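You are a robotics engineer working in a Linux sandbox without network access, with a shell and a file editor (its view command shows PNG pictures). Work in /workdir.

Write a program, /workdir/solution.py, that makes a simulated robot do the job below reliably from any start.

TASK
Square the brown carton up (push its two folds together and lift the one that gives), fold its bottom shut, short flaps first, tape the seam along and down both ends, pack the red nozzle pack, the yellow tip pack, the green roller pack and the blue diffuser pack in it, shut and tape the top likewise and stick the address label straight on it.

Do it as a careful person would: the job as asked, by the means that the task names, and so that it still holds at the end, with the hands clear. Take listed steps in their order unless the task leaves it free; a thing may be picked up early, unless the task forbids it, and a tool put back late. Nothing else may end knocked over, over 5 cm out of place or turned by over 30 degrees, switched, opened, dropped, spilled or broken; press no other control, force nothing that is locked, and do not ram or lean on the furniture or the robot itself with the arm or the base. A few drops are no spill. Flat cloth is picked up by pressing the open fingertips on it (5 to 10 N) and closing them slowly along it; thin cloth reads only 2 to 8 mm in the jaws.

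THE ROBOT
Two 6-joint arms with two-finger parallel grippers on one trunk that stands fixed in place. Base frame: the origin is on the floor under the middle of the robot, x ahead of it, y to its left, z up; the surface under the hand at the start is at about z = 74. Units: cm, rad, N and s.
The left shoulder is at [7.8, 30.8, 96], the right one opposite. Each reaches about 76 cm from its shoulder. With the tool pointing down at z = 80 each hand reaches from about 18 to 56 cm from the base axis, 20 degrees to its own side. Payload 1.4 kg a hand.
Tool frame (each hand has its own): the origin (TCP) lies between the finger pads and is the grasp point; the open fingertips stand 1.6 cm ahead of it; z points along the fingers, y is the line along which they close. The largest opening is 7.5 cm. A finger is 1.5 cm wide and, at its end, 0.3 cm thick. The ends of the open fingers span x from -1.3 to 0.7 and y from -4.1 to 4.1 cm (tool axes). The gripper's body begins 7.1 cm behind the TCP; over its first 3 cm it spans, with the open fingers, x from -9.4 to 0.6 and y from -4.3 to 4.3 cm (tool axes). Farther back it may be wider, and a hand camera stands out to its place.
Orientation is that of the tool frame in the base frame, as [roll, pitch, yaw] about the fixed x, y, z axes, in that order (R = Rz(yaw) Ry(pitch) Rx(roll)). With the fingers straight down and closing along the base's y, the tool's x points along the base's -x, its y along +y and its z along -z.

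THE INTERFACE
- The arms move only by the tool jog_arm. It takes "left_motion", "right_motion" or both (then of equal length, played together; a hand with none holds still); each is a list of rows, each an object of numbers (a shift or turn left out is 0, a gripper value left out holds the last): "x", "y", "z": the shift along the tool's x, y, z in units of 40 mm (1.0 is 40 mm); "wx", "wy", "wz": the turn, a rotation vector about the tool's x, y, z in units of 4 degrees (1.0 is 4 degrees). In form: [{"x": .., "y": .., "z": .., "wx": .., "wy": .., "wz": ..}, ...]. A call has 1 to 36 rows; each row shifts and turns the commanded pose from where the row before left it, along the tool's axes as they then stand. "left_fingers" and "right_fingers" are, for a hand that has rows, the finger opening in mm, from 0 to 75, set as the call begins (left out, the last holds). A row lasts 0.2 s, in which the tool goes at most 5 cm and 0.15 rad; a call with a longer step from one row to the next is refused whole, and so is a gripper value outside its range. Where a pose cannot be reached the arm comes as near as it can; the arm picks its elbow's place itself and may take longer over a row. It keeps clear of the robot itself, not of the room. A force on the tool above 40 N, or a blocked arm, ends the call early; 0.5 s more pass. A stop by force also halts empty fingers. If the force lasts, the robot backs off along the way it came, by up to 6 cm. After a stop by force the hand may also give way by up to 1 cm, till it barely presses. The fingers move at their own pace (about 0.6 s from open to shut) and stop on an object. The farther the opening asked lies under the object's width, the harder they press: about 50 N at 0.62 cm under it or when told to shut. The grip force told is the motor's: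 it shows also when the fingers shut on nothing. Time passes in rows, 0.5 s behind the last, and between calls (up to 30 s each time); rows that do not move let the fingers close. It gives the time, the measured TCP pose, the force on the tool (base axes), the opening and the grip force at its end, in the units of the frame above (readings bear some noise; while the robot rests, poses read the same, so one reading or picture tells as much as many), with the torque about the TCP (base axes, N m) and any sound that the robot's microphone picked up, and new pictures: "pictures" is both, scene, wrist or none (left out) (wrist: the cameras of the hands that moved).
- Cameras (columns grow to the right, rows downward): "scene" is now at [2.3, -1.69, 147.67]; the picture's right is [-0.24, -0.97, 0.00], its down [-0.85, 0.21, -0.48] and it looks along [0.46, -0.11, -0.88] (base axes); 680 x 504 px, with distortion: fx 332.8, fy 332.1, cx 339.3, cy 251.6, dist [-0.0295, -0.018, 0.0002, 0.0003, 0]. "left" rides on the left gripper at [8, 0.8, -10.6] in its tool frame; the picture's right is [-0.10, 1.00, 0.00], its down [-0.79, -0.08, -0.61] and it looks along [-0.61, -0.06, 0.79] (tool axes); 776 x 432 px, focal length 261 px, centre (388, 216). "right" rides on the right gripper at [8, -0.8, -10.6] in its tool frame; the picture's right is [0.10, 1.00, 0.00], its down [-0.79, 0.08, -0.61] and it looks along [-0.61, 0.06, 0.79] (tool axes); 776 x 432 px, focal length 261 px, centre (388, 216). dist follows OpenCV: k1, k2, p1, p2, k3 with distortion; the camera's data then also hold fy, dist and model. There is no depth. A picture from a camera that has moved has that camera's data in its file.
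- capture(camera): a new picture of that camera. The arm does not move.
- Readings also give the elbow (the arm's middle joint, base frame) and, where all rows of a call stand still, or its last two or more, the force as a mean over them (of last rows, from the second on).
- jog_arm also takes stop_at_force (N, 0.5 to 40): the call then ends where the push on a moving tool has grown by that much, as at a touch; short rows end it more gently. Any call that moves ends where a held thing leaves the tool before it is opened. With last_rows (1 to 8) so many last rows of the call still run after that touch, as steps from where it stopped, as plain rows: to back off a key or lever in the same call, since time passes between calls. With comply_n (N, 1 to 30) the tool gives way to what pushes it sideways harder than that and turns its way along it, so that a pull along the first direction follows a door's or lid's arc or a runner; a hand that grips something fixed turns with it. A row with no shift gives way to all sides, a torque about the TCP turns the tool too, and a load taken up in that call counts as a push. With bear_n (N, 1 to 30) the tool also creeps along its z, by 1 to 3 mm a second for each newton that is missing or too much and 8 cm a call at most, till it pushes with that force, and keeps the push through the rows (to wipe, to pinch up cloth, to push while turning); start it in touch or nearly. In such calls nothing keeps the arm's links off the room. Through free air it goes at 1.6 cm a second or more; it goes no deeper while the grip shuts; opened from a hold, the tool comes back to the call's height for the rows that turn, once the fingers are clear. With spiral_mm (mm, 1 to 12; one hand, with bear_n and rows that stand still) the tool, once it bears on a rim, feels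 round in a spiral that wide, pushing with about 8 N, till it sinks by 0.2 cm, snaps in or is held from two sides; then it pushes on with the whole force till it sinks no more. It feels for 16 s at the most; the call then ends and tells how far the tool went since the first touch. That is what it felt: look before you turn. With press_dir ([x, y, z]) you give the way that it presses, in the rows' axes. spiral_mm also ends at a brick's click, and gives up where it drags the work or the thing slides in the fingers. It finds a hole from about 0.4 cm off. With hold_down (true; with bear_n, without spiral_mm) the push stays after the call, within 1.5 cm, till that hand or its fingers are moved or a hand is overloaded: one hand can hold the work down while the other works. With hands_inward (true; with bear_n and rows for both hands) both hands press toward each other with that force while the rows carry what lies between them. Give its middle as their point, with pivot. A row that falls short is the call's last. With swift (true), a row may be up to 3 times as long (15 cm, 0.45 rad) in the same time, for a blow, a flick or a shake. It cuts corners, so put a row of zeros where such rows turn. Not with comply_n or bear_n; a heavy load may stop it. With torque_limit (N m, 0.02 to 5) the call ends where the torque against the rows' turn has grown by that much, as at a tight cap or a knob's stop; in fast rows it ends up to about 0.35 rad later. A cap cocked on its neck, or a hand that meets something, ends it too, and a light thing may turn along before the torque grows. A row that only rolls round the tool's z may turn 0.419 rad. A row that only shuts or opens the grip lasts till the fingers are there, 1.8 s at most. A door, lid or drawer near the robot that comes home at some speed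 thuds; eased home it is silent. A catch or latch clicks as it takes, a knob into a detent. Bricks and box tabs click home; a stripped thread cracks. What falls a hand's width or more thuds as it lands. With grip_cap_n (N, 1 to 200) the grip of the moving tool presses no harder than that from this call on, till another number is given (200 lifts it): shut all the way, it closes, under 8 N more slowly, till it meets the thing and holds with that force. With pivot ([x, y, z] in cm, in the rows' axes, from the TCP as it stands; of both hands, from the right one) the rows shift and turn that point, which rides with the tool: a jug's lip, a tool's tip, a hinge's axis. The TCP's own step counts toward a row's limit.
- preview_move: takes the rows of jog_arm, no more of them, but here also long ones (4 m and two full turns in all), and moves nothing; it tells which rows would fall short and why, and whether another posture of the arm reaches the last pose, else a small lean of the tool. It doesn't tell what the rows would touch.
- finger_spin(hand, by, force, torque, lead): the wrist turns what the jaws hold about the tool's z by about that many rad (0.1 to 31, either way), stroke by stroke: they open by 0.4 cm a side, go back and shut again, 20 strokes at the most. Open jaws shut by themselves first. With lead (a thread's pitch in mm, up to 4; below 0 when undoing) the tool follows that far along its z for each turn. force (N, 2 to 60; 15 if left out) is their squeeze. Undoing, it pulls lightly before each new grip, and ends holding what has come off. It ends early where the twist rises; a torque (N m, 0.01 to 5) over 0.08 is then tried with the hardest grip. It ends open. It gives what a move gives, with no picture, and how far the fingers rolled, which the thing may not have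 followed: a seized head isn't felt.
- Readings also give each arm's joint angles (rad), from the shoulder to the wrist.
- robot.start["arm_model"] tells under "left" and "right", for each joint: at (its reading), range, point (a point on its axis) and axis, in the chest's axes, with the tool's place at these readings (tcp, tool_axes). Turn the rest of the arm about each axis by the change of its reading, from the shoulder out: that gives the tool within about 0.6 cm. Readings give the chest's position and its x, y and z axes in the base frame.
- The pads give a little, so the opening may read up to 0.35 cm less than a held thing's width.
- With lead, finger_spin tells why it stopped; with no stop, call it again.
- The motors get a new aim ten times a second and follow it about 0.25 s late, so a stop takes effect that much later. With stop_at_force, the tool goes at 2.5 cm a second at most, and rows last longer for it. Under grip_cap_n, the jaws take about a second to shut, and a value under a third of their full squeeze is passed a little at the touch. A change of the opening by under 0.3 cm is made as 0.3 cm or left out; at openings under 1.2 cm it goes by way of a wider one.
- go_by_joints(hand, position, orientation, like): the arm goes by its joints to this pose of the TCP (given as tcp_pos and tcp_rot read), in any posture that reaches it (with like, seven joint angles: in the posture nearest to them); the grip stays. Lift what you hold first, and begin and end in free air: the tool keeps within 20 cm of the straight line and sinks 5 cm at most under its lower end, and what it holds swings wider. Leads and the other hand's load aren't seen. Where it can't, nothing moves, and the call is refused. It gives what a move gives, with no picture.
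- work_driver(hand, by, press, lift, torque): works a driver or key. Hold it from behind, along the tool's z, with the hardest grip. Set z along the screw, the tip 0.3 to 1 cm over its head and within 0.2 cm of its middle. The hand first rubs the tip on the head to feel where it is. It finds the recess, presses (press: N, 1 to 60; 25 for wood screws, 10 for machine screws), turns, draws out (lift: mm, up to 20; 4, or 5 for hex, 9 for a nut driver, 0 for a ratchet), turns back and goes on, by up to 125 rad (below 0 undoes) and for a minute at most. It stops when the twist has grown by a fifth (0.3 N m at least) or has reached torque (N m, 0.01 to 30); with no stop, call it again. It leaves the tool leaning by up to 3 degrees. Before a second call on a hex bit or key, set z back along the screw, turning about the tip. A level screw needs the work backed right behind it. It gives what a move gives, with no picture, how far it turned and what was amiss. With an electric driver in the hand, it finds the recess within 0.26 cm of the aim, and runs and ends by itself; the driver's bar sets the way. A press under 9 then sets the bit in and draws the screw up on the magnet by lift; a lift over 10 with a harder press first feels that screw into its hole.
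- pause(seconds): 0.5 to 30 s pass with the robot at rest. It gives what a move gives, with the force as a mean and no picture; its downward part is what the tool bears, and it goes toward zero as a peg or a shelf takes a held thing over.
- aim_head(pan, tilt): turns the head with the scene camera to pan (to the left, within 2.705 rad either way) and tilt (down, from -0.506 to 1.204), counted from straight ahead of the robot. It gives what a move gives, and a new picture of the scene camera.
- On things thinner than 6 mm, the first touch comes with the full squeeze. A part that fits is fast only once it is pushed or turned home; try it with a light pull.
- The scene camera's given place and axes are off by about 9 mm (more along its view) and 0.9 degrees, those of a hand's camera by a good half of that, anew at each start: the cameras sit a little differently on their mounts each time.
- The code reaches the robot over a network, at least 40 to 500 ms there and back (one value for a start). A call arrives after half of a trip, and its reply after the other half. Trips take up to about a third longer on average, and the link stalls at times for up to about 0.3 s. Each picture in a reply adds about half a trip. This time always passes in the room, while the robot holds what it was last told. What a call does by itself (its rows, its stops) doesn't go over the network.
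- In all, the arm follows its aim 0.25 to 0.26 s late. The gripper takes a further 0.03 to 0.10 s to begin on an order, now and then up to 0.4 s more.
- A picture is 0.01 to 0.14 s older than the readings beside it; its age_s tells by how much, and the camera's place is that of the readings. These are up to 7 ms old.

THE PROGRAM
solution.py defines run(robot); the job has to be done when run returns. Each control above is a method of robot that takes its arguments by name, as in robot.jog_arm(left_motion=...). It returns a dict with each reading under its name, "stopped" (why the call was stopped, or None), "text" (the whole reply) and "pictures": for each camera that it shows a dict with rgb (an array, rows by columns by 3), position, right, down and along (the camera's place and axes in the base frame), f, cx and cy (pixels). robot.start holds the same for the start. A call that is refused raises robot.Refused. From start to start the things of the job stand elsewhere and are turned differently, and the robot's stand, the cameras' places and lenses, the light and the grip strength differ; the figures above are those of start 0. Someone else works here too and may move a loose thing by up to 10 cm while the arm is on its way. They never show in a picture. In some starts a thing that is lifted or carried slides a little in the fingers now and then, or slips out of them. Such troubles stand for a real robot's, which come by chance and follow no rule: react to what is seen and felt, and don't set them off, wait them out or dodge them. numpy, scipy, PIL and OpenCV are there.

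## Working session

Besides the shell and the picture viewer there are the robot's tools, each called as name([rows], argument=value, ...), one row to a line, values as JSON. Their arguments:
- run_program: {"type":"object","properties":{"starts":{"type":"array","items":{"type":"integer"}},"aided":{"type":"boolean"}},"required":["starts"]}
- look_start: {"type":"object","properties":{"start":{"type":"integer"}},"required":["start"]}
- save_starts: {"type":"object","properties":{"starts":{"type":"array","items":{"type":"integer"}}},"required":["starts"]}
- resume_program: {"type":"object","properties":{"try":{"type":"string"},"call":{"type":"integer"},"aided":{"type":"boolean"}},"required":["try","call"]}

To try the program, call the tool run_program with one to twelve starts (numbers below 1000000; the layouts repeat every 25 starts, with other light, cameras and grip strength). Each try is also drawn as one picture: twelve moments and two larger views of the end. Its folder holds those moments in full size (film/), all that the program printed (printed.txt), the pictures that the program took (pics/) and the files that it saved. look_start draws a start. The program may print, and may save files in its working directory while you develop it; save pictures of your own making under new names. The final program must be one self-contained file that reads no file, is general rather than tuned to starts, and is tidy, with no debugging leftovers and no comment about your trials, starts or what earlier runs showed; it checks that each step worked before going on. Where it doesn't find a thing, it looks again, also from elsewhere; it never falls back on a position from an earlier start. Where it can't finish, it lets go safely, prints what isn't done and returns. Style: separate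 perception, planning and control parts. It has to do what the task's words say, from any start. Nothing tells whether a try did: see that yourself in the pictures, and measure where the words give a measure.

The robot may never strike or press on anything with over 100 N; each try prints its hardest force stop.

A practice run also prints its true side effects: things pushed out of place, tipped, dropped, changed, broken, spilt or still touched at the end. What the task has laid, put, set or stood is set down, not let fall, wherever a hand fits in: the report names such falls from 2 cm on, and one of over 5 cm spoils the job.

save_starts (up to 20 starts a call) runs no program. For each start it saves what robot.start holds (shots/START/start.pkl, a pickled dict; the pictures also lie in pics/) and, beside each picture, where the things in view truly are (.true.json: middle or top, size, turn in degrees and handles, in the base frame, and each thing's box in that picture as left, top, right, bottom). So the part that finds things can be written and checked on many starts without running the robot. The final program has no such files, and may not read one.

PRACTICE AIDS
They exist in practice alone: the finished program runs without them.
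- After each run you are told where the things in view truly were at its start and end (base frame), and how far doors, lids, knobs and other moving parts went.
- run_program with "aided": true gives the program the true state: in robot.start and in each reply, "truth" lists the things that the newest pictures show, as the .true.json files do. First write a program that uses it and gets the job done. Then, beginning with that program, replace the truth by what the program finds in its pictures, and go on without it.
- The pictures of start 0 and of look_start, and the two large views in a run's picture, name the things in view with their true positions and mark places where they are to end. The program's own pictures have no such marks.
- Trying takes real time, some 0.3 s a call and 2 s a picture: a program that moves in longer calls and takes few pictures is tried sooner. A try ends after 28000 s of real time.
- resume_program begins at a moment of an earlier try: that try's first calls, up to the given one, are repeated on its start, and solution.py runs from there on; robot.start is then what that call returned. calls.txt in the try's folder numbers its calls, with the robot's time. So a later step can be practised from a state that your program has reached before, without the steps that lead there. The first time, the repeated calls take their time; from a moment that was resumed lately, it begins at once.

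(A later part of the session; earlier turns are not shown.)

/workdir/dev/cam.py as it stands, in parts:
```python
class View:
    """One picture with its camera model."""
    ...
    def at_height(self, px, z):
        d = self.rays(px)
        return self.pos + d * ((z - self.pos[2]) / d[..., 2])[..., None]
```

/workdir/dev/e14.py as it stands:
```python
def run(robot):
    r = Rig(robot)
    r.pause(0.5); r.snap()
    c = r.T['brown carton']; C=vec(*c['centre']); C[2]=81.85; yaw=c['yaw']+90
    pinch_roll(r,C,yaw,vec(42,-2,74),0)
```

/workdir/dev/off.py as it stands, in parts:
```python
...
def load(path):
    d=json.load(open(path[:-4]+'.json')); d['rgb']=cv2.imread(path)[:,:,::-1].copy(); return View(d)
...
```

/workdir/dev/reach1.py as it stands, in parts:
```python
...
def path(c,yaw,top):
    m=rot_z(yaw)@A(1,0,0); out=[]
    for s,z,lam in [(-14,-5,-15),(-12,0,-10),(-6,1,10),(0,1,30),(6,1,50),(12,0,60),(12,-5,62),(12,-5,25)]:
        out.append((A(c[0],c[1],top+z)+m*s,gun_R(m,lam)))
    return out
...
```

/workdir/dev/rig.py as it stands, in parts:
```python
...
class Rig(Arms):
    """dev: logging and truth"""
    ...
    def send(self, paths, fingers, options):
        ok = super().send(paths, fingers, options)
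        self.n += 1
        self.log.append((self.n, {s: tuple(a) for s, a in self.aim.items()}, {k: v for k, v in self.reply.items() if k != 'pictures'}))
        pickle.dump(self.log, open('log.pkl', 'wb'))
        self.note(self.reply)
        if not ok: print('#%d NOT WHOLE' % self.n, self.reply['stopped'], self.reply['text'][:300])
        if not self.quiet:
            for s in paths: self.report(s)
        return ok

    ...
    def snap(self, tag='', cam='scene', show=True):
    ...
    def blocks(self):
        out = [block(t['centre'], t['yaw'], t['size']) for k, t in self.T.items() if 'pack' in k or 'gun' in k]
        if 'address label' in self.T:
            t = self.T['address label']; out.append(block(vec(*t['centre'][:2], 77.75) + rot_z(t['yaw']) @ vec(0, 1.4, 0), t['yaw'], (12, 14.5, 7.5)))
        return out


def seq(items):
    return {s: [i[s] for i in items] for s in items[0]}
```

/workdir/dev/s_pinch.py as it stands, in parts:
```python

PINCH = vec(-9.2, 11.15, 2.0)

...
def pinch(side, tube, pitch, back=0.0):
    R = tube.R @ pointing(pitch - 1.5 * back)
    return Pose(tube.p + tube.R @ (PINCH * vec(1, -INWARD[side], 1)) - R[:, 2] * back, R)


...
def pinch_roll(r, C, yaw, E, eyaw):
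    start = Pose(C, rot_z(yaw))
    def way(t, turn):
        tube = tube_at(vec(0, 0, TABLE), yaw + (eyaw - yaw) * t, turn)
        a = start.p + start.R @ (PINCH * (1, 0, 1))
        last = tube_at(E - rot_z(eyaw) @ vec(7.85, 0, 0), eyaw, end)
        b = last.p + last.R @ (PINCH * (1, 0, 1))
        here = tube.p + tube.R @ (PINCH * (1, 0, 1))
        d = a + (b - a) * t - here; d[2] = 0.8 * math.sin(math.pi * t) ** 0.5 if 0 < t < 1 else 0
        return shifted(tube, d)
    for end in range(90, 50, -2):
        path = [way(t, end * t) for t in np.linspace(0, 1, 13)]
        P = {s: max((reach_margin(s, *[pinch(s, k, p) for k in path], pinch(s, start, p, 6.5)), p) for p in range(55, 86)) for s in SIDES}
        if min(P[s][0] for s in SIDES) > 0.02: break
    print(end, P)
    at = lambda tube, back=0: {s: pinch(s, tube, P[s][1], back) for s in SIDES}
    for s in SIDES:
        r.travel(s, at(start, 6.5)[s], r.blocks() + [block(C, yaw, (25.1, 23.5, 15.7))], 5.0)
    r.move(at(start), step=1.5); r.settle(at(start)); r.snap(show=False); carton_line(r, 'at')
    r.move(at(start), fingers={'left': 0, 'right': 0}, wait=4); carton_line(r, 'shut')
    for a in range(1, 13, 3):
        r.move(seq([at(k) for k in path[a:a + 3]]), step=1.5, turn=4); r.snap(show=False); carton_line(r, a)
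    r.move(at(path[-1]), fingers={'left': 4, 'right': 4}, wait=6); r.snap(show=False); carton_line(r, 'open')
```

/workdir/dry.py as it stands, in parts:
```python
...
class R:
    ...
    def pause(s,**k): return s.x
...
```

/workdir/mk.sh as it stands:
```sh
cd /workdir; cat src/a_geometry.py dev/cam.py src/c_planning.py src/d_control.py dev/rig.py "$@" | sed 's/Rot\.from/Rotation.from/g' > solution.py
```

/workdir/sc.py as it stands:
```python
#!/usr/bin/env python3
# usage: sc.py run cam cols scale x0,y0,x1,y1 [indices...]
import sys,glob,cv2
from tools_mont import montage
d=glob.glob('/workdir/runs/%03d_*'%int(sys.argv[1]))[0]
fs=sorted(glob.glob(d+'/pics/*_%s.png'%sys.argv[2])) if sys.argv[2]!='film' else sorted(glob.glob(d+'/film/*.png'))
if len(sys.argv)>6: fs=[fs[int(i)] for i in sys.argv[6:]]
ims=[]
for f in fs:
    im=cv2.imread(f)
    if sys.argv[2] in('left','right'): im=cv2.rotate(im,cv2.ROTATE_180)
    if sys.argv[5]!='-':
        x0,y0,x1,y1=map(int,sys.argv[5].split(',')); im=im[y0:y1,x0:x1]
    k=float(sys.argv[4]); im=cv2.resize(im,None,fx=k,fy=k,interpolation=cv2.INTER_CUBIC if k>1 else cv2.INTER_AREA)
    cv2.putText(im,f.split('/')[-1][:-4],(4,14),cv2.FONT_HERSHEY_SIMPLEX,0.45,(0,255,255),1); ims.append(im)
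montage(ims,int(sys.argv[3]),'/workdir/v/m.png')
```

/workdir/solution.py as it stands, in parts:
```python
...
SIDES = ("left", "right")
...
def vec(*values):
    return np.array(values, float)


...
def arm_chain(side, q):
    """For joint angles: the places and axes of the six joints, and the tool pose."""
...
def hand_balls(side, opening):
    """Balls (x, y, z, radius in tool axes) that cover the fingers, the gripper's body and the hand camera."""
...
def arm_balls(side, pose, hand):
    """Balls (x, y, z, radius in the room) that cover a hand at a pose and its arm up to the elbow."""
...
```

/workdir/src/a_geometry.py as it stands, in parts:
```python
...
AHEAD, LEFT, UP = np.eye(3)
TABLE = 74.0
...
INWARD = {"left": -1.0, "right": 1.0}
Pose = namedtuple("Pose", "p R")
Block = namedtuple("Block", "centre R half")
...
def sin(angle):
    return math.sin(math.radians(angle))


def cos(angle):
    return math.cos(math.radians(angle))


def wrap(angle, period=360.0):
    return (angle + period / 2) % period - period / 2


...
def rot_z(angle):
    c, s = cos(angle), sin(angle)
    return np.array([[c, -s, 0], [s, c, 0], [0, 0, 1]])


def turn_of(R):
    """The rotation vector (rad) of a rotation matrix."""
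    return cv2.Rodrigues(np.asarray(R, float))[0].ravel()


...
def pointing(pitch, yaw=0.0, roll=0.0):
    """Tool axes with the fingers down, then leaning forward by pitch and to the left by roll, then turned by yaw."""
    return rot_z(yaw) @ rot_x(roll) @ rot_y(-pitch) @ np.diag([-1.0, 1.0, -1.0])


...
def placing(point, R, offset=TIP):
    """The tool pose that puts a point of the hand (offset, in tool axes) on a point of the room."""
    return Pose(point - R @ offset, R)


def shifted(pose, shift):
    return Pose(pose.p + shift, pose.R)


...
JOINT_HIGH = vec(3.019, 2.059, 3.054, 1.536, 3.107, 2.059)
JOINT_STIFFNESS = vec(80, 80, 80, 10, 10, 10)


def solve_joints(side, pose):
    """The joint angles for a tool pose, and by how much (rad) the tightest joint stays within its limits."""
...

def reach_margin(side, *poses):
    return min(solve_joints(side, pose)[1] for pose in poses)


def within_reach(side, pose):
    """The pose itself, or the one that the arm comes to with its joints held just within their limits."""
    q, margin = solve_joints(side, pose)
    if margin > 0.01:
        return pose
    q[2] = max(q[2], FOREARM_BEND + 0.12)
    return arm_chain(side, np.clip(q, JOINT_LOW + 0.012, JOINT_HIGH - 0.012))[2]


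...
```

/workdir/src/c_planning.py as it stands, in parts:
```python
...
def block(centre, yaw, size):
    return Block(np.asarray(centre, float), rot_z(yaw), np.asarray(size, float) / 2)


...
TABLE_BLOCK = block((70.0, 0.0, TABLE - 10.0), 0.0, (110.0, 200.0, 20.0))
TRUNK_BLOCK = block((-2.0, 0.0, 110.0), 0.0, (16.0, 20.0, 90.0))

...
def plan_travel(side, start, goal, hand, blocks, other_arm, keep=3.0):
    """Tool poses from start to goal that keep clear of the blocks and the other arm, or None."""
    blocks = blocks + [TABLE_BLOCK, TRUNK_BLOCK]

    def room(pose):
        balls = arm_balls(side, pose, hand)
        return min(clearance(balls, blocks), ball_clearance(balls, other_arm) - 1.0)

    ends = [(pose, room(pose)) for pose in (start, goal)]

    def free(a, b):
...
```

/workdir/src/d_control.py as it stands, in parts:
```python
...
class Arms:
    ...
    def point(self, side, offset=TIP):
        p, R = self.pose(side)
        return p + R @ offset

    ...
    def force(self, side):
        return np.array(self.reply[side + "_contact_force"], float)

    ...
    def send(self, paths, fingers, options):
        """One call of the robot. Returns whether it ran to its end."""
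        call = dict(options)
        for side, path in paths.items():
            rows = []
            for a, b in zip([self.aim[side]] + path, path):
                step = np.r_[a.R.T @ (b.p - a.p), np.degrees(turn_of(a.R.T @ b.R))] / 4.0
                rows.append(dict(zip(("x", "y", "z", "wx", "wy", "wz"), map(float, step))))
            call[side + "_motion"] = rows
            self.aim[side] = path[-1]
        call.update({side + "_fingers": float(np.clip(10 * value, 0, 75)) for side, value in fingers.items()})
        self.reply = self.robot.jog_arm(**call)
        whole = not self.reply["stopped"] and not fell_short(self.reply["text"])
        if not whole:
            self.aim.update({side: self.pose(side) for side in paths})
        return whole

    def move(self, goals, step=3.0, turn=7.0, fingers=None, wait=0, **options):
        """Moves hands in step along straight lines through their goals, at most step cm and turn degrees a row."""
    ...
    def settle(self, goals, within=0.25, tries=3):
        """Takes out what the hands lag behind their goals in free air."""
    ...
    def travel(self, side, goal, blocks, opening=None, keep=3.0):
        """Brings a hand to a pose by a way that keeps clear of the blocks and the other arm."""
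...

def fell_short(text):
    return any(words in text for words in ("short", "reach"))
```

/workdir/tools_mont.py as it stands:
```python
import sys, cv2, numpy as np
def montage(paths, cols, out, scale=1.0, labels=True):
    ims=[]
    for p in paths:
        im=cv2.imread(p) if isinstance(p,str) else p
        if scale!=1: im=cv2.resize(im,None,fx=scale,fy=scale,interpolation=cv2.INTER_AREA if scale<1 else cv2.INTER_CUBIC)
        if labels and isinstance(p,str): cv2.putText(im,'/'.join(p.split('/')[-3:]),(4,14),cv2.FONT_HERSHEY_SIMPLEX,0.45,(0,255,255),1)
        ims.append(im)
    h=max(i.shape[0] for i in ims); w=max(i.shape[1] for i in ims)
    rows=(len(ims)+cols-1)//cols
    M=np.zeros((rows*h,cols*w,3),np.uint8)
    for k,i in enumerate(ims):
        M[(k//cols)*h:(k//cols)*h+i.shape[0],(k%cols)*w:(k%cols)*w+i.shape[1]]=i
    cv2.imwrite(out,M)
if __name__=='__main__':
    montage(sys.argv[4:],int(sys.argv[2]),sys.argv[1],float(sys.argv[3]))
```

```bash
cd /workdir && cat > /tmp/a.py <<'EOF'
import pickle,numpy as np,sys
exec(open('/workdir/src/a_geometry.py').read())
np.set_printoptions(precision=2,suppress=True,linewidth=200)
log=pickle.load(open('/workdir/runs/037_start5/log.pkl','rb'))
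print(log[-1][2]['text'][380:])
print(log[-1][2].keys())
EOF
python3 /tmp/a.py
```

```text
right_contact_force: [0.2, 0.5, 0.7]
right_wrist_torque: [-0.04, 0.03, 0.0]
right_finger_gap: 5.0
right_grasp_force: 0.0
right_joint angles: [1.279, 0.304, 0.0, 2.042, 0.962, 2.604, 1.772]
right_elbow: [8.79, -20.49, 121.18]
right hand out of reach, approached as far as the arm can: row 23 (row 23: the arm would meet the robot's body; short by 2.6 cm and 0.052 rad)
right joints allow a turn about the tool's z of: [0.175, -2.269]
chest position: [-0.0, -0.02, 96.01]
chest axes: [[1.0, 0.0, 0.0], [0.0, 1.0, 0.0], [0.0, 0.0, 1.0]]
head pan, tilt: [0.127, 0.995]
dict_keys(['stopped', 'text', 'time_s', 'left_tcp_pos', 'left_tcp_rot', 'left_contact_force', 'left_wrist_torque', 'left_finger_gap', 'left_grasp_force', 'left_joint angles', 'left_elbow', 'right_tcp_pos', 'right_tcp_rot', 'right_contact_force', 'right_wrist_torque', 'right_finger_gap', 'right_grasp_force', 'right_joint angles', 'right_elbow', 'right hand out of reach, approached as far as the arm can', "right joints allow a turn about the tool's z of", 'chest position', 'chest axes', 'head pan, tilt', 'truth'])
```

```bash
cd /workdir && cat > /tmp/a.py <<'EOF'
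exec(open('/workdir/solution.py').read())
q=vec(1.279,0.304,2.042,0.962,2.604,1.772)
pl,ax,T=arm_chain('right',q); print(pl.round(1),T.p)
b=arm_balls('right',T,hand_balls('right',5)); d=np.hypot(b[:,0],b[:,1])-b[:,3]; i=np.argsort(d)[:4]; print(b[i],d[i])
import pickle
st=pickle.load(open('/workdir/shots/5/start.pkl','rb')); print([k for k in st]); print(str(st['arm_model'])[:300])
EOF
python3 /tmp/a.py; sed -n '76,80p' runs/036_start5/calls.txt; grep -h "out of reach" -r runs/*/printed.txt | cut -c1-200 | sort | uniq | head
```

```text
[[  6.  -30.   96. ]
 [  6.6 -28.1  96. ]
 [  8.9 -20.5 121.2]
 [ 15.1   0.3 108.3]
 [ 14.7  -0.9 101.1]
 [ 14.7  -0.9 101.1]] [25.99 -5.49 88.86]
[[ 13.54  -4.93 111.56   4.  ]
 [ 12.89  -0.9   87.34   2.  ]
 [ 15.1    0.26 108.34   4.  ]
 [ 14.78  -0.92 101.04   3.3 ]] [10.41 10.92 11.1  11.51]
['stopped', 'text', 'time_s', 'left_tcp_pos', 'left_tcp_rot', 'left_contact_force', 'left_wrist_torque', 'left_finger_gap', 'left_grasp_force', 'left_joint angles', 'left_elbow', 'right_tcp_pos', 'right_tcp_rot', 'right_contact_force', 'right_wrist_torque', 'right_finger_gap', 'right_grasp_force', 'right_joint angles', 'right_elbow', 'chest position', 'chest axes', 'head pan, tilt', 'pictures', 'arm_model']
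{'left': {'at': [-0.67998, 0.41521, 0.0, 1.42209, 1.29521, 1.58144, -0.67893], 'range': [[-2.58309, 3.01942], [-1.53589, 2.05949], [0.0, 0.0], [0.03491, 3.05433], [-1.53589, 1.53589], [0.03491, 3.10669], [-2.05949, 2.05949]], 'point': [[6.0, 30.0, -4.09], [7.56, 31.26, 0.0], [7.56, 31.26, 0.0], [15.
76 158.9 s jog_arm
77 161.5 s jog_arm
78 166.9 s jog_arm
79 168.1 s jog_arm
80 174.9 s jog_arm
```

```bash
cd /workdir && python3 - <<'EOF'
s=open('src/a_geometry.py').read()
s=s.replace('''def reach_margin(side, *poses):
    return min(solve_joints(side, pose)[1] for pose in poses)
''','''def reach_margin(side, *poses):
    """How well the arm reaches all these poses, within its joints' limits and clear of the trunk; below zero it cannot."""
    least = np.inf
    for pose in poses:
        q, margin = solve_joints(side, pose)
        wrist = arm_chain(side, q)[0][3:5]
        least = min(least, margin, (np.hypot(wrist[:, 0], wrist[:, 1]).min() - TRUNK_RADIUS) / 12.0)
    return least
''')
s=s.replace("JOINT_STIFFNESS = vec(80, 80, 80, 10, 10, 10)\n","JOINT_STIFFNESS = vec(80, 80, 80, 10, 10, 10)\nTRUNK_RADIUS = 16.0\n")
open('src/a_geometry.py','w').write(s)
s=open('src/c_planning.py').read()
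s=s.replace("block((-2.0, 0.0, 110.0), 0.0, (16.0, 20.0, 90.0))","block((0.0, 0.0, 110.0), 0.0, (20.0, 18.0, 90.0))")
open('src/c_planning.py','w').write(s)
s=open('src/d_control.py').read()
s=s.replace('not fell_short(self.reply["text"])','"out of reach" not in self.reply["text"]')
s=s[:s.index('\n\ndef fell_short')]
open('src/d_control.py','w').write(s)
s=open('dev/rig.py').read()
s=s.replace("self.reply['text'][:300])","[l for l in self.reply['text'].split('\\n') if 'reach' in l])")
open('dev/rig.py','w').write(s)
EOF
./mk.sh dev/s_pinch.py dev/e14.py && ./dry.py 5 36 8 2>&1 | cut -c1-200 | grep -v '^[0-9]* [0-9a-z]* \[4'
```

```text
  #2  ([47.1, -2.9, 74.2], -92.0, 0) th=87
80 {'left': (np.float64(0.033838166795959745), 81), 'right': (np.float64(0.030713545581092294), 79)}
```

resume_program(try="036_start5", call=78, aided=true)

```text
start 5: the program crashed; ended at 176 s after 3 calls; force stops 0; side effects: none; picture: runs/038_start5/film.png
truly, at the start (base frame, cm): brown carton middle [43.0, -13.4, 74.2], turned -96.0 degrees; red nozzle pack middle [39.0, 21.1, 75.5], turned -96.0 degrees; brown carton inside top [38.5, -13.0, 81.8], turned -96.0 degrees; yellow tip pack middle [34.0, 10.4, 75.4], turned -117.0 degrees; green roller pack middle [51.1, 8.7, 75.6], turned 92.0 degrees; blue diffuser pack middle [47.7, 25.8, 75.5], turned -115.0 degrees; address label middle [67.2, 13.6, 81.5], turned -99.0 degrees; brown carton left bottom flap middle [34.9, -9.1, 74.8], turned to 0.0 degrees (shut 90.0, open 0.0); brown carton front bottom flap middle [34.1, -12.5, 74.2], turned to 0.0 degrees (shut 90.0, open 0.0); brown carton left wall middle [43.3, -9.9, 74.8], turned to 2.0 degrees (shut 90.0, open 0.0); brown carton back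 bottom flap middle [32.7, -27.5, 75.1], turned to 0.0 degrees (shut 90.0, open 0.0); brown carton back wall middle [41.5, -28.3, 75.1], turned to 178.0 degrees (shut 90.0, open 0.0); brown carton left top flap middle [51.8, -10.7, 74.8], turned to 0.0 degrees (shut 90.0, open 0.0); brown carton front top flap middle [51.8, -14.3, 74.2], turned to 0.0 degrees (shut 90.0, open 0.0); brown carton back top flap middle [50.4, -29.2, 75.1], turned to 0.0 degrees (shut 90.0, open 0.0); red tape gun middle [56.8, -42.5, 76.9], turned 15.0 degrees
truly, at the end (base frame, cm): brown carton middle [47.1, -2.9, 74.2], turned -92.0 degrees; red nozzle pack middle [46.7, 44.9, 75.5], turned 2.0 degrees; yellow tip pack middle [56.4, 34.1, 75.4], turned -1.0 degrees; green roller pack middle [36.5, 44.6, 75.6], turned -177.0 degrees; blue diffuser pack middle [55.5, 44.7, 75.5], turned -175.0 degrees; address label middle [67.2, 13.6, 81.5], turned -99.0 degrees; brown carton right wall middle [46.8, -14.4, 81.9], turned to 87.3 degrees (shut 90.0, open 0.0); brown carton right bottom flap middle [38.3, -14.2, 81.8], turned to -0.0 degrees (shut 90.0, open 0.0); brown carton right top flap middle [55.3, -14.6, 81.8], turned to -0.0 degrees (shut 90.0, open 0.0); brown carton left bottom flap middle [38.9, 8.2, 81.9], turned to -0.0 degrees (shut 90.0, open 0.0); brown carton back wall middle [47.1, -3.6, 89.5], turned to 92.7 degrees (shut 90.0, open 0.0); brown carton left wall middle [47.4, 8.0, 81.9], turned to 87.3 degrees (shut 90.0, open 0.0); brown carton back bottom flap middle [38.2, -3.3, 89.5], turned to 0.0 degrees (shut 90.0, open 0.0); brown carton back top flap middle [56.0, -3.8, 89.5], turned to 0.0 degrees (shut 90.0, open 0.0); brown carton front bottom flap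 middle [38.2, -2.6, 74.2], turned to 0.1 degrees (shut 90.0, open 0.0); red tape gun middle [56.8, -42.5, 76.9], turned 15.0 degrees
truly, parts that move: brown carton left bottom flap turns from 90 (shut) to 0 (open) degrees: 0 at the start, 0 to 0 on the way, -0 at the end; brown carton front bottom flap turns from 90 (shut) to 0 (open) degrees: 0 at the start, 0 to 0.1 on the way, 0.1 at the end; brown carton left wall turns from 90 (shut) to 0 (open) degrees: 2 at the start, 2 to 92 on the way, 87.3 at the end; brown carton back bottom flap turns from 90 (shut) to 0 (open) degrees: 0 at the start, 0 to 0 on the way, 0 at the end; brown carton back wall turns from 90 (shut) to 0 (open) degrees: 178 at the start, 88.1 to 178 on the way, 92.7 at the end; brown carton left top flap turns from 90 (shut) to 0 (open) degrees: 0 at the start, 0 to 0 on the way, -0 at the end; brown carton front top flap turns from 90 (shut) to 0 (open) degrees: 0 at the start, 0 to 0.7 on the way, 0.7 at the end; brown carton back top flap turns from 90 (shut) to 0 (open) degrees: 0 at the start, 0 to 0 on the way, 0 at the end
  #2  ([47.1, -2.9, 74.2], -92.0, 0) th=87
80 {'left': (np.float64(0.033838166795959745), 81), 'right': (np.float64(0.030713545581092294), 79)}
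#3 NOT WHOLE None ["left hand out of reach, approached as far as the arm can: row 35 (row 35: the arm would meet the robot's body; short by 0.5 cm and 0.035 rad)"]
Traceback (most recent call last):
  File "solution.py", line 516, in run
    pinch_roll(r,C,yaw,vec(42,-2,74),0)
    ~~~~~~~~~~^^^^^^^^^^^^^^^^^^^^^^^^^
  File "solution.py", line 506, in pinch_roll
    r.travel(s, at(start, 6.5)[s], r.blocks() + [block(C, yaw, (25.1, 23.5, 15.7))], 5.0)
    ~~~~~~~~^^^^^^^^^^^^^^^^^^^^^^^^^^^^^^^^^^^^^^^^^^^^^^^^^^^^^^^^^^^^^^^^^^^^^^^^^^^^^
  File "solution.py", line 396, in travel
    raise Trouble(f"the {side} hand was stopped on its way")
<run_path>.Trouble: the left hand was stopped on its way
```

```bash
cd /workdir && cat > dev/last.py <<'EOF'
import pickle,numpy as np,sys,glob
exec(open('/workdir/solution.py').read())
log=pickle.load(open(glob.glob('/workdir/runs/%03d_*/log.pkl'%int(sys.argv[1]))[0],'rb'))
n,aim,x=log[-1] if len(sys.argv)<3 else [l for l in log if l[0]==int(sys.argv[2])][0]
for s in SIDES:
    q=np.delete(np.array(x[s+'_joint angles']),2); pl,ax,T=arm_chain(s,q)
    print(s,q,pl[2:5].round(1).tolist(),T.p,'cam',T.p+T.R@vec(8,0,-10.6))
    b=arm_balls(s,T,hand_balls(s,5)); d=np.hypot(b[:,0],b[:,1])-b[:,3]; print('  trunk',d.min().round(1),b[d.argmin()])
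EOF
python3 dev/last.py 38; python3 dev/last.py 37
```

```text
left [ 0.88 -0.15  2.73 -0.25  2.29  0.19] [[4.7, 31.5, 122.1], [16.3, 17.6, 104.6], [19.7, 13.5, 99.5]] [31.83 15.11 87.38] cam [18.89 17.97 86.46]
  trunk 20.0 [ 16.27  17.58 104.55   4.  ]
right [-0.18  0.9   2.04 -0.48  0.34  1.27] [[28.3, -34.1, 112.5], [39.0, -36.1, 89.7], [43.6, -36.9, 84.0]] [ 46.77 -20.13  81.93] cam [ 36.93 -25.86  88.77]
  trunk 40.3 [ 28.3  -34.1  112.45   4.  ]
left [ 0.67 -0.19  2.95 -0.7   1.96  0.2 ] [[3.7, 31.8, 122.0], [15.2, 22.8, 101.4], [20.3, 18.7, 97.9]] [32.96 15.77 86.61] cam [20.26 18.73 84.09]
  trunk 23.4 [ 15.19  22.76 101.4    4.  ]
right [1.28 0.3  2.04 0.96 2.6  1.77] [[8.9, -20.5, 121.2], [15.1, 0.3, 108.3], [14.7, -0.9, 101.1]] [25.99 -5.49 88.86] cam [13.82 -0.42 87.3 ]
  trunk 10.4 [ 13.54  -4.93 111.56   4.  ]
```

```bash
cd /workdir && ./sc.py 38 film 1 1 - -1 && python3 -c "
import cv2; im=cv2.imread('/workdir/v/m.png'); print(im.shape)"
```

```text
(400, 640, 3)
```

View /workdir/v/m.png

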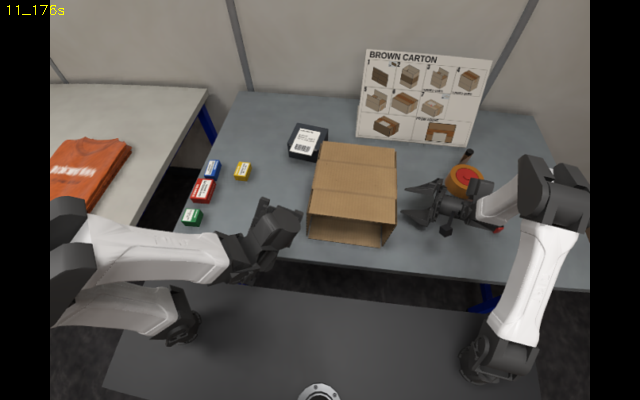

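```bash
cd /workdir && cat dev/cam.py; cat dev/off.py; cat > /tmp/a.py <<'EOF'
import sys; sys.path.insert(0,'/workdir/dev')
from off import *
import pickle
st=pickle.load(open('/workdir/shots/0/start.pkl','rb')); v=View(st['pictures']['scene'])
for z in (74,76,78,80,82,84,86,88,90):
    print(z, [v.at_height(np.array([p],float),z)[0][:2].round(1).tolist() for p in ((501,358),(340,466),(71,402),(535,287),(585,420))])
EOF
python3 /tmp/a.py
```

```text
class View:
    """One picture with its camera model."""

    def __init__(self, pic):
        self.rgb = np.asarray(pic["rgb"]) if "rgb" in pic else None
        self.pos = np.array(pic["position"], float)
        axes = np.column_stack([pic["right"], pic["down"], pic["along"]]).astype(float)
        self.R = Rot.from_matrix(axes).as_matrix()
        self.K = np.array([[pic["f"], 0, pic["cx"]], [0, pic.get("fy", pic["f"]), pic["cy"]], [0, 0, 1.0]])
        self.dist = np.array(pic.get("dist", np.zeros(5)), float)

    def project(self, pts):
        c = (np.asarray(pts, float) - self.pos) @ self.R
        z = np.maximum(c[..., 2], 1e-3)
        x, y = c[..., 0] / z, c[..., 1] / z
        k1, k2, p1, p2, k3 = self.dist
        r2 = np.minimum(x * x + y * y, 2.5)
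        g = 1 + r2 * (k1 + r2 * (k2 + r2 * k3))
        xd = x * g + 2 * p1 * x * y + p2 * (r2 + 2 * x * x)
        yd = y * g + p1 * (r2 + 2 * y * y) + 2 * p2 * x * y
        return np.stack([self.K[0, 0] * xd + self.K[0, 2], self.K[1, 1] * yd + self.K[1, 2]], -1)

    def rays(self, px):
        px = np.asarray(px, float)
        n = cv2.undistortPoints(px.reshape(-1, 1, 2), self.K, self.dist).reshape(-1, 2)
        return (np.column_stack([n, np.ones(len(n))]) @ self.R.T).reshape(px.shape[:-1] + (3,))

    def at_height(self, px, z):
        d = self.rays(px)
        return self.pos + d * ((z - self.pos[2]) / d[..., 2])[..., None]
import sys,json,pickle,glob,os
sys.path.insert(0,'/workdir/dev'); sys.path.insert(0,'/workdir')
from kin import *
from tools_mont import montage
exec(open('/workdir/dev/cam.py').read())
np.set_printoptions(precision=2,suppress=True,linewidth=170)
def load(path):
    d=json.load(open(path[:-4]+'.json')); d['rgb']=cv2.imread(path)[:,:,::-1].copy(); return View(d)
def truth(s):
    d={}
    for c in ['scene','right','left']:
        for t in json.load(open(f'/workdir/shots/{s}/pics/000_{c}.true.json'))['things']: d[t['name']]=t
    return d
def box_edges(c,size,yaw):
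    R=rot_z(yaw); E=[]
    S=[np.array([a,b,cc]) for a in(-1,1) for b in (-1,1) for cc in (-1,1)]
    for i in range(8):
        for j in range(i):
            if np.abs(S[i]-S[j]).sum()==2: E.append([np.array(c)+R@(S[k]*np.array(size)/2) for k in (i,j)])
    return E
def draw(im,v,E,col=(0,255,0),k=1):
    for a,b in E:
        P=np.linspace(a,b,12); ok=((P-v.pos)@v.R[:,2])>1
        p=(v.project(P[ok])+0.5)*k-0.5
        if len(p)>1: cv2.polylines(im,[np.round(p*8).astype(np.int32)],False,col,1,cv2.LINE_AA,3)
def bgr(v,k=1):
    return cv2.resize(v.rgb[:,:,::-1].copy(),None,fx=k,fy=k,interpolation=cv2.INTER_CUBIC)
def rectify(v,origin,R,xr,yr,z,k=30):
    xs=np.arange(xr[0],xr[1],1/k); ys=np.arange(yr[1],yr[0],-1/k)
    X,Y=np.meshgrid(xs,ys); P=np.stack([X,Y,0*X],-1)@R.T+np.array([origin[0],origin[1],z])
    p=v.project(P).astype(np.float32)
    im=cv2.remap(v.rgb[:,:,::-1].copy(),p[...,0],p[...,1],cv2.INTER_CUBIC)
    for x in range(int(np.ceil(xr[0])),int(xr[1])+1):
        for y in range(int(np.ceil(yr[0])),int(yr[1])+1):
            cv2.circle(im,(int((x-xr[0])*k),int((yr[1]-y)*k)),3 if x%5==0 and y%5==0 else 1,(255,255,0) if x or y else (255,0,255),-1)
    return im
74 [[7.4, -39.0], [-3.6, -0.4], [19.7, 51.9], [20.6, -54.7], [-8.6, -50.5]]
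76 [[7.2, -38.0], [-3.4, -0.4], [19.2, 50.5], [20.1, -53.3], [-8.3, -49.2]]
78 [[7.1, -37.0], [-3.3, -0.4], [18.8, 49.0], [19.6, -51.9], [-8.0, -47.9]]
80 [[6.9, -36.0], [-3.1, -0.5], [18.3, 47.6], [19.1, -50.4], [-7.7, -46.5]]
82 [[6.8, -35.0], [-3.0, -0.5], [17.8, 46.1], [18.6, -49.0], [-7.4, -45.2]]
84 [[6.7, -33.9], [-2.8, -0.6], [17.4, 44.7], [18.1, -47.5], [-7.2, -43.9]]
86 [[6.5, -32.9], [-2.6, -0.6], [16.9, 43.2], [17.6, -46.1], [-6.9, -42.6]]
88 [[6.4, -31.9], [-2.5, -0.6], [16.4, 41.8], [17.1, -44.7], [-6.6, -41.2]]
90 [[6.3, -30.9], [-2.3, -0.7], [15.9, 40.3], [16.6, -43.2], [-6.3, -39.9]]
```

```bash
cd /workdir && cat > dev/e15.py <<'EOF'
import re
def run(robot):
    r = Rig(robot)
    def rows(path):
        out=[]
        for a,b in zip([r.aim['left']]+path,path):
            st=np.r_[a.R.T@(b.p-a.p),np.degrees(turn_of(a.R.T@b.R))]/4
            out.append(dict(zip(("x","y","z","wx","wy","wz"),map(float,st))))
        return out
    first=True
    for pitch,yaw,y,zs in ((0,0,5,(70,74,78,80,82,84,86,88,92)),(0,-80,5,(76,82,88,94)),(60,-20,8,(82,86,90,94,98))):
        for z in zs:
            R=pointing(pitch,yaw)
            xs=np.arange(34,8,-0.8)
            path=[Pose(vec(36,20,95),R)]+[Pose(vec(x,y,z),R) for x in xs]
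            t=robot.preview_move(left_motion=rows(path))['text']
            if first: print(t[:600]); first=False
            m=re.search(r"row (\d+): ([^;]*); short by ([\d.]+)",t)
            if not m: print(pitch,yaw,z,'free' ,t[:150]); continue
            k=int(m.group(1))-1; P=path[k]; P=shifted(P,AHEAD*float(m.group(3)))
            print(pitch,yaw,z,m.group(2)[-20:],P.p,'cam',P.p+R@vec(8.3,.8,-11.2),'margin %.2f'%solve_joints('left',P)[1])
EOF
./mk.sh dev/e15.py
```

```text
(no output)
```

run_program(starts=[5], aided=true)

```text
start 5: the program ran to its end; ended at 1 s after 18 calls; force stops 0; side effects: none; picture: runs/039_start5/film.png
truly, at the start (base frame, cm): brown carton middle [43.0, -13.4, 74.2], turned -96.0 degrees; red nozzle pack middle [39.0, 21.1, 75.5], turned -96.0 degrees; brown carton inside top [38.5, -13.0, 81.8], turned -96.0 degrees; yellow tip pack middle [34.0, 10.4, 75.4], turned -117.0 degrees; green roller pack middle [51.1, 8.7, 75.6], turned 92.0 degrees; blue diffuser pack middle [47.7, 25.8, 75.5], turned -115.0 degrees; address label middle [67.2, 13.6, 81.5], turned -99.0 degrees; brown carton left bottom flap middle [34.9, -9.1, 74.8], turned to 0.0 degrees (shut 90.0, open 0.0); brown carton front bottom flap middle [34.1, -12.5, 74.2], turned to 0.0 degrees (shut 90.0, open 0.0); brown carton left wall middle [43.3, -9.9, 74.8], turned to 2.0 degrees (shut 90.0, open 0.0); brown carton back bottom flap middle [32.7, -27.5, 75.1], turned to 0.0 degrees (shut 90.0, open 0.0); brown carton back wall middle [41.5, -28.3, 75.1], turned to 178.0 degrees (shut 90.0, open 0.0); brown carton left top flap middle [51.8, -10.7, 74.8], turned to 0.0 degrees (shut 90.0, open 0.0); brown carton front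 top flap middle [51.8, -14.3, 74.2], turned to 0.0 degrees (shut 90.0, open 0.0); brown carton back top flap middle [50.4, -29.2, 75.1], turned to 0.0 degrees (shut 90.0, open 0.0); red tape gun middle [56.8, -42.5, 76.9], turned 15.0 degrees
truly, at the end (base frame, cm): brown carton middle [43.0, -13.4, 74.2], turned -96.0 degrees; red nozzle pack middle [39.0, 21.1, 75.5], turned -96.0 degrees; brown carton inside top [38.5, -13.0, 81.8], turned -96.0 degrees; yellow tip pack middle [34.0, 10.4, 75.4], turned -117.0 degrees; green roller pack middle [51.1, 8.7, 75.6], turned 92.0 degrees; blue diffuser pack middle [47.7, 25.8, 75.5], turned -115.0 degrees; address label middle [67.2, 13.6, 81.5], turned -99.0 degrees; brown carton left bottom flap middle [34.9, -9.1, 74.8], turned to 0.0 degrees (shut 90.0, open 0.0); brown carton front bottom flap middle [34.1, -12.5, 74.2], turned to 0.0 degrees (shut 90.0, open 0.0); brown carton left wall middle [43.3, -9.9, 74.8], turned to 2.0 degrees (shut 90.0, open 0.0); brown carton back bottom flap middle [32.7, -27.5, 75.1], turned to 0.0 degrees (shut 90.0, open 0.0); brown carton back wall middle [41.5, -28.3, 75.1], turned to 178.0 degrees (shut 90.0, open 0.0); brown carton left top flap middle [51.8, -10.7, 74.8], turned to 0.0 degrees (shut 90.0, open 0.0); brown carton front top flap middle [51.8, -14.3, 74.2], turned to 0.0 degrees (shut 90.0, open 0.0); brown carton back top flap middle [50.4, -29.2, 75.1], turned to 0.0 degrees (shut 90.0, open 0.0); red tape gun middle [56.8, -42.5, 76.9], turned 15.0 degrees
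truly, parts that move: brown carton left bottom flap turns from 90 (shut) to 0 (open) degrees: 0 at the start, 0 to 0 on the way, 0 at the end; brown carton front bottom flap turns from 90 (shut) to 0 (open) degrees: 0 at the start, 0 to 0 on the way, 0 at the end; brown carton left wall turns from 90 (shut) to 0 (open) degrees: 2 at the start, 2 to 2 on the way, 2 at the end; brown carton back bottom flap turns from 90 (shut) to 0 (open) degrees: 0 at the start, 0 to 0 on the way, 0 at the end; brown carton back wall turns from 90 (shut) to 0 (open) degrees: 178 at the start, 178 to 178 on the way, 178 at the end; brown carton left top flap turns from 90 (shut) to 0 (open) degrees: 0 at the start, 0 to 0 on the way, 0 at the end; brown carton front top flap turns from 90 (shut) to 0 (open) degrees: 0 at the start, 0 to 0 on the way, 0 at the end; brown carton back top flap turns from 90 (shut) to 0 (open) degrees: 0 at the start, 0 to 0 on the way, 0 at the end
left hand would fall short: row 12, 13, 14, 15, 16, 17, 18, 19, 20, 21, 22, 23, 24, 25, 26, 27, 28, 29, 30, 31, 32, 33, 34 (row 12: the arm would meet the robot's body; short by 0.6 cm and 0.0 rad; no clear posture reaches the last pose from here)
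0 0 70 eet the robot's body [26.6  5.  70. ] cam [18.3  5.8 81.2] margin 1.08
0 0 74 eet the robot's body [26.3  5.  74. ] cam [18.   5.8 85.2] margin 1.04
0 0 78 eet the robot's body [17.3  5.  78. ] cam [ 9.   5.8 89.2] margin 0.83
0 0 80 eet the robot's body [17.3  5.  80. ] cam [ 9.   5.8 91.2] margin 0.85
0 0 82 eet the robot's body [17.2  5.  82. ] cam [ 8.9  5.8 93.2] margin 0.86
0 0 84 eet the robot's body [17.2  5.  84. ] cam [ 8.9  5.8 95.2] margin 0.78
0 0 86 eet the robot's body [17.2  5.  86. ] cam [ 8.9  5.8 97.2] margin 0.70
0 0 88 free every row is in reach
0 0 92 free every row is in reach
0 -80 76 d meet the other arm [29.3  5.  76. ] cam [28.65 13.31 87.2 ] margin 0.91
0 -80 82 d meet the other arm [37.  5. 82.] cam [36.35 13.31 93.2 ] margin 0.59
0 -80 88 d meet the other arm [35.1  5.  88. ] cam [34.45 13.31 99.2 ] margin 0.43
0 -80 94 d meet the other arm [35.9  5.  94. ] cam [ 35.25  13.31 105.2 ] margin 0.19
60 -20 82 eet the robot's body [31.7  8.  82. ] cam [18.96 13.49 80.41] margin 0.25
60 -20 86 eet the robot's body [31.5  8.  86. ] cam [18.76 13.49 84.41] margin 0.29
60 -20 90 eet the robot's body [ 9.9  8.  90. ] cam [-2.84 13.49 88.41] margin 0.38
60 -20 94 eet the robot's body [ 9.9  8.  94. ] cam [-2.84 13.49 92.41] margin 0.38
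60 -20 98 eet the robot's body [ 9.9  8.  98. ] cam [-2.84 13.49 96.41] margin 0.27
```

```bash
cd /workdir && python3 - <<'EOF'
s=open('src/a_geometry.py').read()
a=s.index('def reach_margin'); b=s.index('def within_reach')
s=s[:a]+'''def reach_margin(side, *poses):
    """How well the arm reaches all these poses, with its camera clear of the stand and the table; below zero it cannot."""
    least = np.inf
    for pose in poses:
        x, _, z = pose.p + pose.R @ (CAMERA_HEAD * vec(1, -INWARD[side], 1))
        room = min(math.hypot(max(x - STAND_FRONT, 0), max(z - STAND_TOP, 0)) - 3.0, z - TABLE - 3.5)
        least = min(least, solve_joints(side, pose)[1], room / 12.0)
    return least


'''+s[b:]
s=s.replace("TRUNK_RADIUS = 16.0\n","CAMERA_HEAD = vec(8.3, 0.8, -11.2)\nSTAND_FRONT, STAND_TOP = 16.0, 85.5\n")
open('src/a_geometry.py','w').write(s)
s=open('src/c_planning.py').read()
s=s.replace("TRUNK_BLOCK = block((0.0, 0.0, 110.0), 0.0, (20.0, 18.0, 90.0))","ROBOT_BLOCKS = [block((0.0, 0.0, STAND_TOP - 20.0), 0.0, (2 * STAND_FRONT + 1.0, 95.0, 41.0)),\n                block((-2.5, 0.0, 120.0), 0.0, (12.0, 12.0, 70.0))]")
s=s.replace("blocks + [TABLE_BLOCK, TRUNK_BLOCK]","blocks + [TABLE_BLOCK] + ROBOT_BLOCKS")
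open('src/c_planning.py','w').write(s)
EOF
./mk.sh dev/s_pinch.py dev/e14.py && ./dry.py 5 36 8 2>&1 | cut -c1-200 | grep -v '^[0-9]* [0-9a-z]* \[4'
```

```text
  #2  ([47.1, -2.9, 74.2], -92.0, 0) th=87
68 {'left': (0.038522364613067385, 65), 'right': (np.float64(0.027537581190563598), 62)}
```

```bash
cd /workdir && sed -i 's/PINCH = vec(-9.2, 11.15, 2.0)/PINCH = vec(-10.7, 11.15, 1.5)/; s/pitch - 1.5 \* back/pitch - 5 * back/; s/pinch(s, start, p, 6.5))/pinch(s, start, p, 4.5))/; s/at(start, 6.5)/at(start, 4.5)/' dev/s_pinch.py && sed -i 's/    return Pose(tube.p + tube.R @ (PINCH \* vec(1, -INWARD\[side\], 1)) - R\[:, 2\] \* back, R)/    return Pose(tube.p + tube.R @ (PINCH * vec(1, -INWARD[side], 1) + vec(-0.9, 0, 0.5) * back), R)/' dev/s_pinch.py && ./mk.sh dev/s_pinch.py dev/e14.py && ./dry.py 5 36 8 2>&1 | cut -c1-200 | grep -v '^[0-9]* [0-9a-z]* \[4'
```

```text
  #2  ([47.1, -2.9, 74.2], -92.0, 0) th=87
68 {'left': (np.float64(0.05271409351586698), 67), 'right': (0.04685820083569925, 65)}
```

```bash
cd /workdir && sed -i 's/pitch - 5 \* back/pitch - 7 * back/' dev/s_pinch.py && ./mk.sh dev/s_pinch.py dev/e14.py && ./dry.py 5 36 8 2>&1 | cut -c1-200 | grep -v '^[0-9]* [0-9a-z]* \[4'
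```

```text
  #2  ([47.1, -2.9, 74.2], -92.0, 0) th=87
76 {'left': (np.float64(0.023515022577818456), 77), 'right': (0.029301069672022433, 75)}
```

resume_program(try="036_start5", call=78, aided=true)

```text
start 5: the program ran to its end; ended at 201 s after 20 calls; force stops 0; side effects: none; picture: runs/040_start5/film.png
truly, at the start (base frame, cm): brown carton middle [43.0, -13.4, 74.2], turned -96.0 degrees; red nozzle pack middle [39.0, 21.1, 75.5], turned -96.0 degrees; brown carton inside top [38.5, -13.0, 81.8], turned -96.0 degrees; yellow tip pack middle [34.0, 10.4, 75.4], turned -117.0 degrees; green roller pack middle [51.1, 8.7, 75.6], turned 92.0 degrees; blue diffuser pack middle [47.7, 25.8, 75.5], turned -115.0 degrees; address label middle [67.2, 13.6, 81.5], turned -99.0 degrees; brown carton left bottom flap middle [34.9, -9.1, 74.8], turned to 0.0 degrees (shut 90.0, open 0.0); brown carton front bottom flap middle [34.1, -12.5, 74.2], turned to 0.0 degrees (shut 90.0, open 0.0); brown carton left wall middle [43.3, -9.9, 74.8], turned to 2.0 degrees (shut 90.0, open 0.0); brown carton back bottom flap middle [32.7, -27.5, 75.1], turned to 0.0 degrees (shut 90.0, open 0.0); brown carton back wall middle [41.5, -28.3, 75.1], turned to 178.0 degrees (shut 90.0, open 0.0); brown carton left top flap middle [51.8, -10.7, 74.8], turned to 0.0 degrees (shut 90.0, open 0.0); brown carton front top flap middle [51.8, -14.3, 74.2], turned to 0.0 degrees (shut 90.0, open 0.0); brown carton back top flap middle [50.4, -29.2, 75.1], turned to 0.0 degrees (shut 90.0, open 0.0); red tape gun middle [56.8, -42.5, 76.9], turned 15.0 degrees
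truly, at the end (base frame, cm): brown carton middle [34.6, -2.6, 86.6], turned -88.0 degrees; brown carton inside top [42.3, -2.4, 91.1], turned -88.0 degrees; yellow tip pack middle [56.4, 34.1, 75.4], turned -1.0 degrees; green roller pack middle [36.5, 44.6, 75.6], turned -177.0 degrees; blue diffuser pack middle [55.5, 44.7, 75.5], turned -175.0 degrees; brown carton left bottom flap middle [41.9, 8.7, 95.1], turned to 1.4 degrees (shut 90.0, open 0.0); brown carton right bottom flap middle [42.7, -13.6, 95.1], turned to -0.8 degrees (shut 90.0, open 0.0); brown carton front bottom flap middle [34.6, -2.6, 95.5], turned to 0.1 degrees (shut 90.0, open 0.0); brown carton left wall middle [41.9, 8.8, 86.6], turned to 89.5 degrees (shut 90.0, open 0.0); brown carton right wall middle [42.7, -13.6, 86.6], turned to 89.5 degrees (shut 90.0, open 0.0); brown carton back bottom flap middle [50.0, -2.2, 95.5], turned to -0.2 degrees (shut 90.0, open 0.0); brown carton back wall middle [50.0, -2.2, 86.6], turned to 90.5 degrees (shut 90.0, open 0.0); brown carton left top flap middle [41.9, 8.8, 78.2], turned to -0.0 degrees (shut 90.0, open 0.0); brown carton right top flap middle [42.7, -13.6, 78.2], turned to -0.0 degrees (shut 90.0, open 0.0); brown carton front top flap middle [34.7, -2.6, 77.8], turned to 1.0 degrees (shut 90.0, open 0.0); brown carton back top flap middle [49.9, -2.2, 77.8], turned to 0.5 degrees (shut 90.0, open 0.0)
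truly, parts that move: brown carton left bottom flap turns from 90 (shut) to 0 (open) degrees: 0 at the start, 0 to 1.7 on the way, 1.4 at the end; brown carton front bottom flap turns from 90 (shut) to 0 (open) degrees: 0 at the start, 0 to 0.1 on the way, 0.1 at the end; brown carton left wall turns from 90 (shut) to 0 (open) degrees: 2 at the start, 2 to 94.9 on the way, 89.5 at the end; brown carton back bottom flap turns from 90 (shut) to 0 (open) degrees: 0 at the start, -0.2 to 0 on the way, -0.2 at the end; brown carton back wall turns from 90 (shut) to 0 (open) degrees: 178 at the start, 85.1 to 178 on the way, 90.5 at the end; brown carton left top flap turns from 90 (shut) to 0 (open) degrees: 0 at the start, 0 to 0 on the way, -0 at the end; brown carton front top flap turns from 90 (shut) to 0 (open) degrees: 0 at the start, 0 to 1.2 on the way, 1 at the end; brown carton back top flap turns from 90 (shut) to 0 (open) degrees: 0 at the start, 0 to 0.5 on the way, 0.5 at the end
  #2  ([47.1, -2.9, 74.2], -92.0, 0) th=87
76 {'left': (np.float64(0.023515022577818456), 77), 'right': (0.029301069672022433, 75)}
9 at [47.2, -2.8, 74.2] -92.0 0 th 86.6  [37.   8.6 83.2] 5.0 [-1. -2.  2.] [ 36.  -13.7  83.2] 5.0 [-0.  1.  0.]
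10 shut [46.9, -3.3, 74.3] -92.0 1 th 93.0 rB=-2 [36.7  8.6 83.3] 0.26 [ 0. -1. -0.] [ 36.  -13.5  83.7] 0.26 [ 0. -0. -2.]
12 1 [43.2, -3.0, 78.6] -92.0 20 th 94.1  [36.9  8.8 90.8] 0.26 [-2.  1. -2.] [ 36.4 -13.5  90.9] 0.26 [ 0.  0. -2.]
14 4 [39.3, -2.7, 82.5] -92.0 39 th 94.5  [37.1  8.9 96.3] 0.26 [-1.  2. -2.] [ 36.7 -13.4  96.4] 0.26 [-1. -2. -2.]
16 7 [34.8, -2.7, 85.4] -91.0 58 th 94.4  [37.1  9.  99.3] 0.26 [-2.  1. -2.] [ 37.  -13.4  99.3] 0.26 [-4. -3. -3.]
18 10 [31.2, -2.6, 86.4] -91.0 76 th 94.9 lB=2 [37.5  9.1 98.9] 0.26 [-4.  1. -2.] [ 37.5 -13.3  98.9] 0.26 [-2. -1. -2.]
20 open [34.6, -2.6, 86.6] -88.0 90 th 89.5  [37.6  9.2 98.9] 3.96 [ 0. -0. -1.] [ 37.6 -13.3  98.9] 3.96 [-1. -1. -1.]
```

```bash
cd /workdir && cat > dev/s_fold.py <<'EOF'


def flaps_line(r, tag):
    c = r.T['brown carton']; i = r.T['left wall']; j = r.T['right wall']
    print(r.n, tag, ((vec(*i['centre']) + j['centre']) / 2).round(1), c['yaw'], c['tilt'], 'th', i['now'], ' '.join('%s=%.0f' % (k[0] + k.split()[1][0].upper(), r.T[k]['now']) for k in sorted(r.T) if 'flap' in k and abs(r.T[k]['now']) > 2.5),
          *[x for s in SIDES for x in (r.point(s).round(1), r.force(s).round(0))])


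def standing(r):
    i = r.T['left wall']; j = r.T['right wall']
    p = (vec(*i['centre']) + j['centre']) / 2; d = vec(*i['centre']) - j['centre']
    return Pose(vec(p[0], p[1], TABLE), rot_z(wrap(math.degrees(math.atan2(d[1], d[0])) - 90, 180)))


def best_lean(side, box, points, pitch=40, yaw=90):
    options = [(min(reach_margin(side, *[placing(p, box.R @ pointing(a, INWARD[side] * b)) for p in points]), 0.1) - 0.001 * (abs(a - pitch) + abs(b - yaw)), a, b)
               for a in range(pitch - 10, pitch + 26, 5) for b in range(yaw - 60, yaw + 1, 10)]
    m, a, b = max(options); print(side, 'lean', round(m, 3), a, b)
    return box.R @ pointing(a, INWARD[side] * b)


def fold_short(r, top, holds=(3,), over=125):
    box = standing(r); W = lambda x, y, z: box.p + box.R @ vec(x, y, z)
    def tip(s, a, rad=5.8): return W(0, -INWARD[s] * (11.15 - rad * sin(a) + 1.2 * max(cos(a), 0)), top + rad * cos(a) + 0.3 * sin(a))
    R = {s: best_lean(s, box, [tip(s, a) for a in (-30, 0, 45, 90, over)]) for s in SIDES}
    at = lambda a, rad=5.8: {s: placing(tip(s, a, rad), R[s]) for s in SIDES}
    for s in SIDES:
        r.travel(s, at(-30)[s], r.blocks() + [Block(W(0, 0, (top + 7.8) / 2), box.R, vec(7.85, 11.35, (top + 7.8) / 2))], 0.0)
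    r.settle(at(-30))
    for h in holds:
        r.move(seq([at(a) for a in (0, 20, 40, 60, 80, 100, over)]), step=1.2); r.snap(show=False); flaps_line(r, 'in')
        r.pause(h)
        r.move(seq([at(a) for a in (100, 80, 60, 30)]), step=1.2); r.snap(show=False); flaps_line(r, 'rest %s' % h)
    r.move(at(-30))


def fold_long(r, top, holds=(3,)):
    box = standing(r); W = lambda x, y, z: box.p + box.R @ vec(x, y, z)
    def tip(s, a, rad=5.3): return W(INWARD[s] * (7.7 - rad * sin(a) + 1.0 * max(cos(a), 0)), -INWARD[s] * 2.5, top + rad * cos(a) + 0.3 * sin(a))
    R = {s: best_lean(s, box, [tip(s, a) for a in (-30, 0, 45, 90)]) for s in SIDES}
    at = lambda a, rad=5.3: {s: placing(tip(s, a, rad), R[s]) for s in SIDES}
    for s in SIDES:
        r.travel(s, at(-30)[s], r.blocks() + [Block(W(0, 0, (top + 7.5) / 2), box.R, vec(7.85, 11.35, (top + 7.5) / 2))], 0.0)
    r.settle(at(-30))
    for h in holds:
        r.move(seq([at(a) for a in (0, 20, 40)]), step=1.2); r.snap(show=False); flaps_line(r, 'half')
        r.move(seq([at(a) for a in (60, 80, 90)]), step=1.2); r.snap(show=False); flaps_line(r, 'in')
        r.move({s: shifted(at(90)[s], -UP) for s in SIDES}, step=0.5); r.snap(show=False); flaps_line(r, 'press')
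        r.pause(h)
        r.move(seq([at(a) for a in (80, 60, 40, 20)]), step=1.2); r.snap(show=False); flaps_line(r, 'rest %s' % h)
EOF
cat > dev/e16.py <<'EOF'
def run(robot):
    r = Rig(robot)
    r.pause(0.5); r.snap()
    r.move({s:[shifted(Pose(r.aim[s].p,pointing(10)),UP*3.5),shifted(Pose(r.aim[s].p,pointing(10)),UP*3.5-LEFT*INWARD[s]*7)] for s in SIDES})
    fold_short(r,17.25,(1,10))
    fold_long(r,17.6,(1,20))
EOF
./mk.sh dev/s_fold.py dev/e16.py && ./dry.py 5 40 19 2>&1 | cut -c1-200 | grep -v '^[0-9]* [0-9a-z ]* \[4'
```

```text
  #2  ([34.6, -2.6, 86.6], -88.0, 90) lB=1 th=90
left lean 0.1 40 90
right lean 0.1 40 90
left lean 0.1 40 90
right lean 0.085 55 90
```

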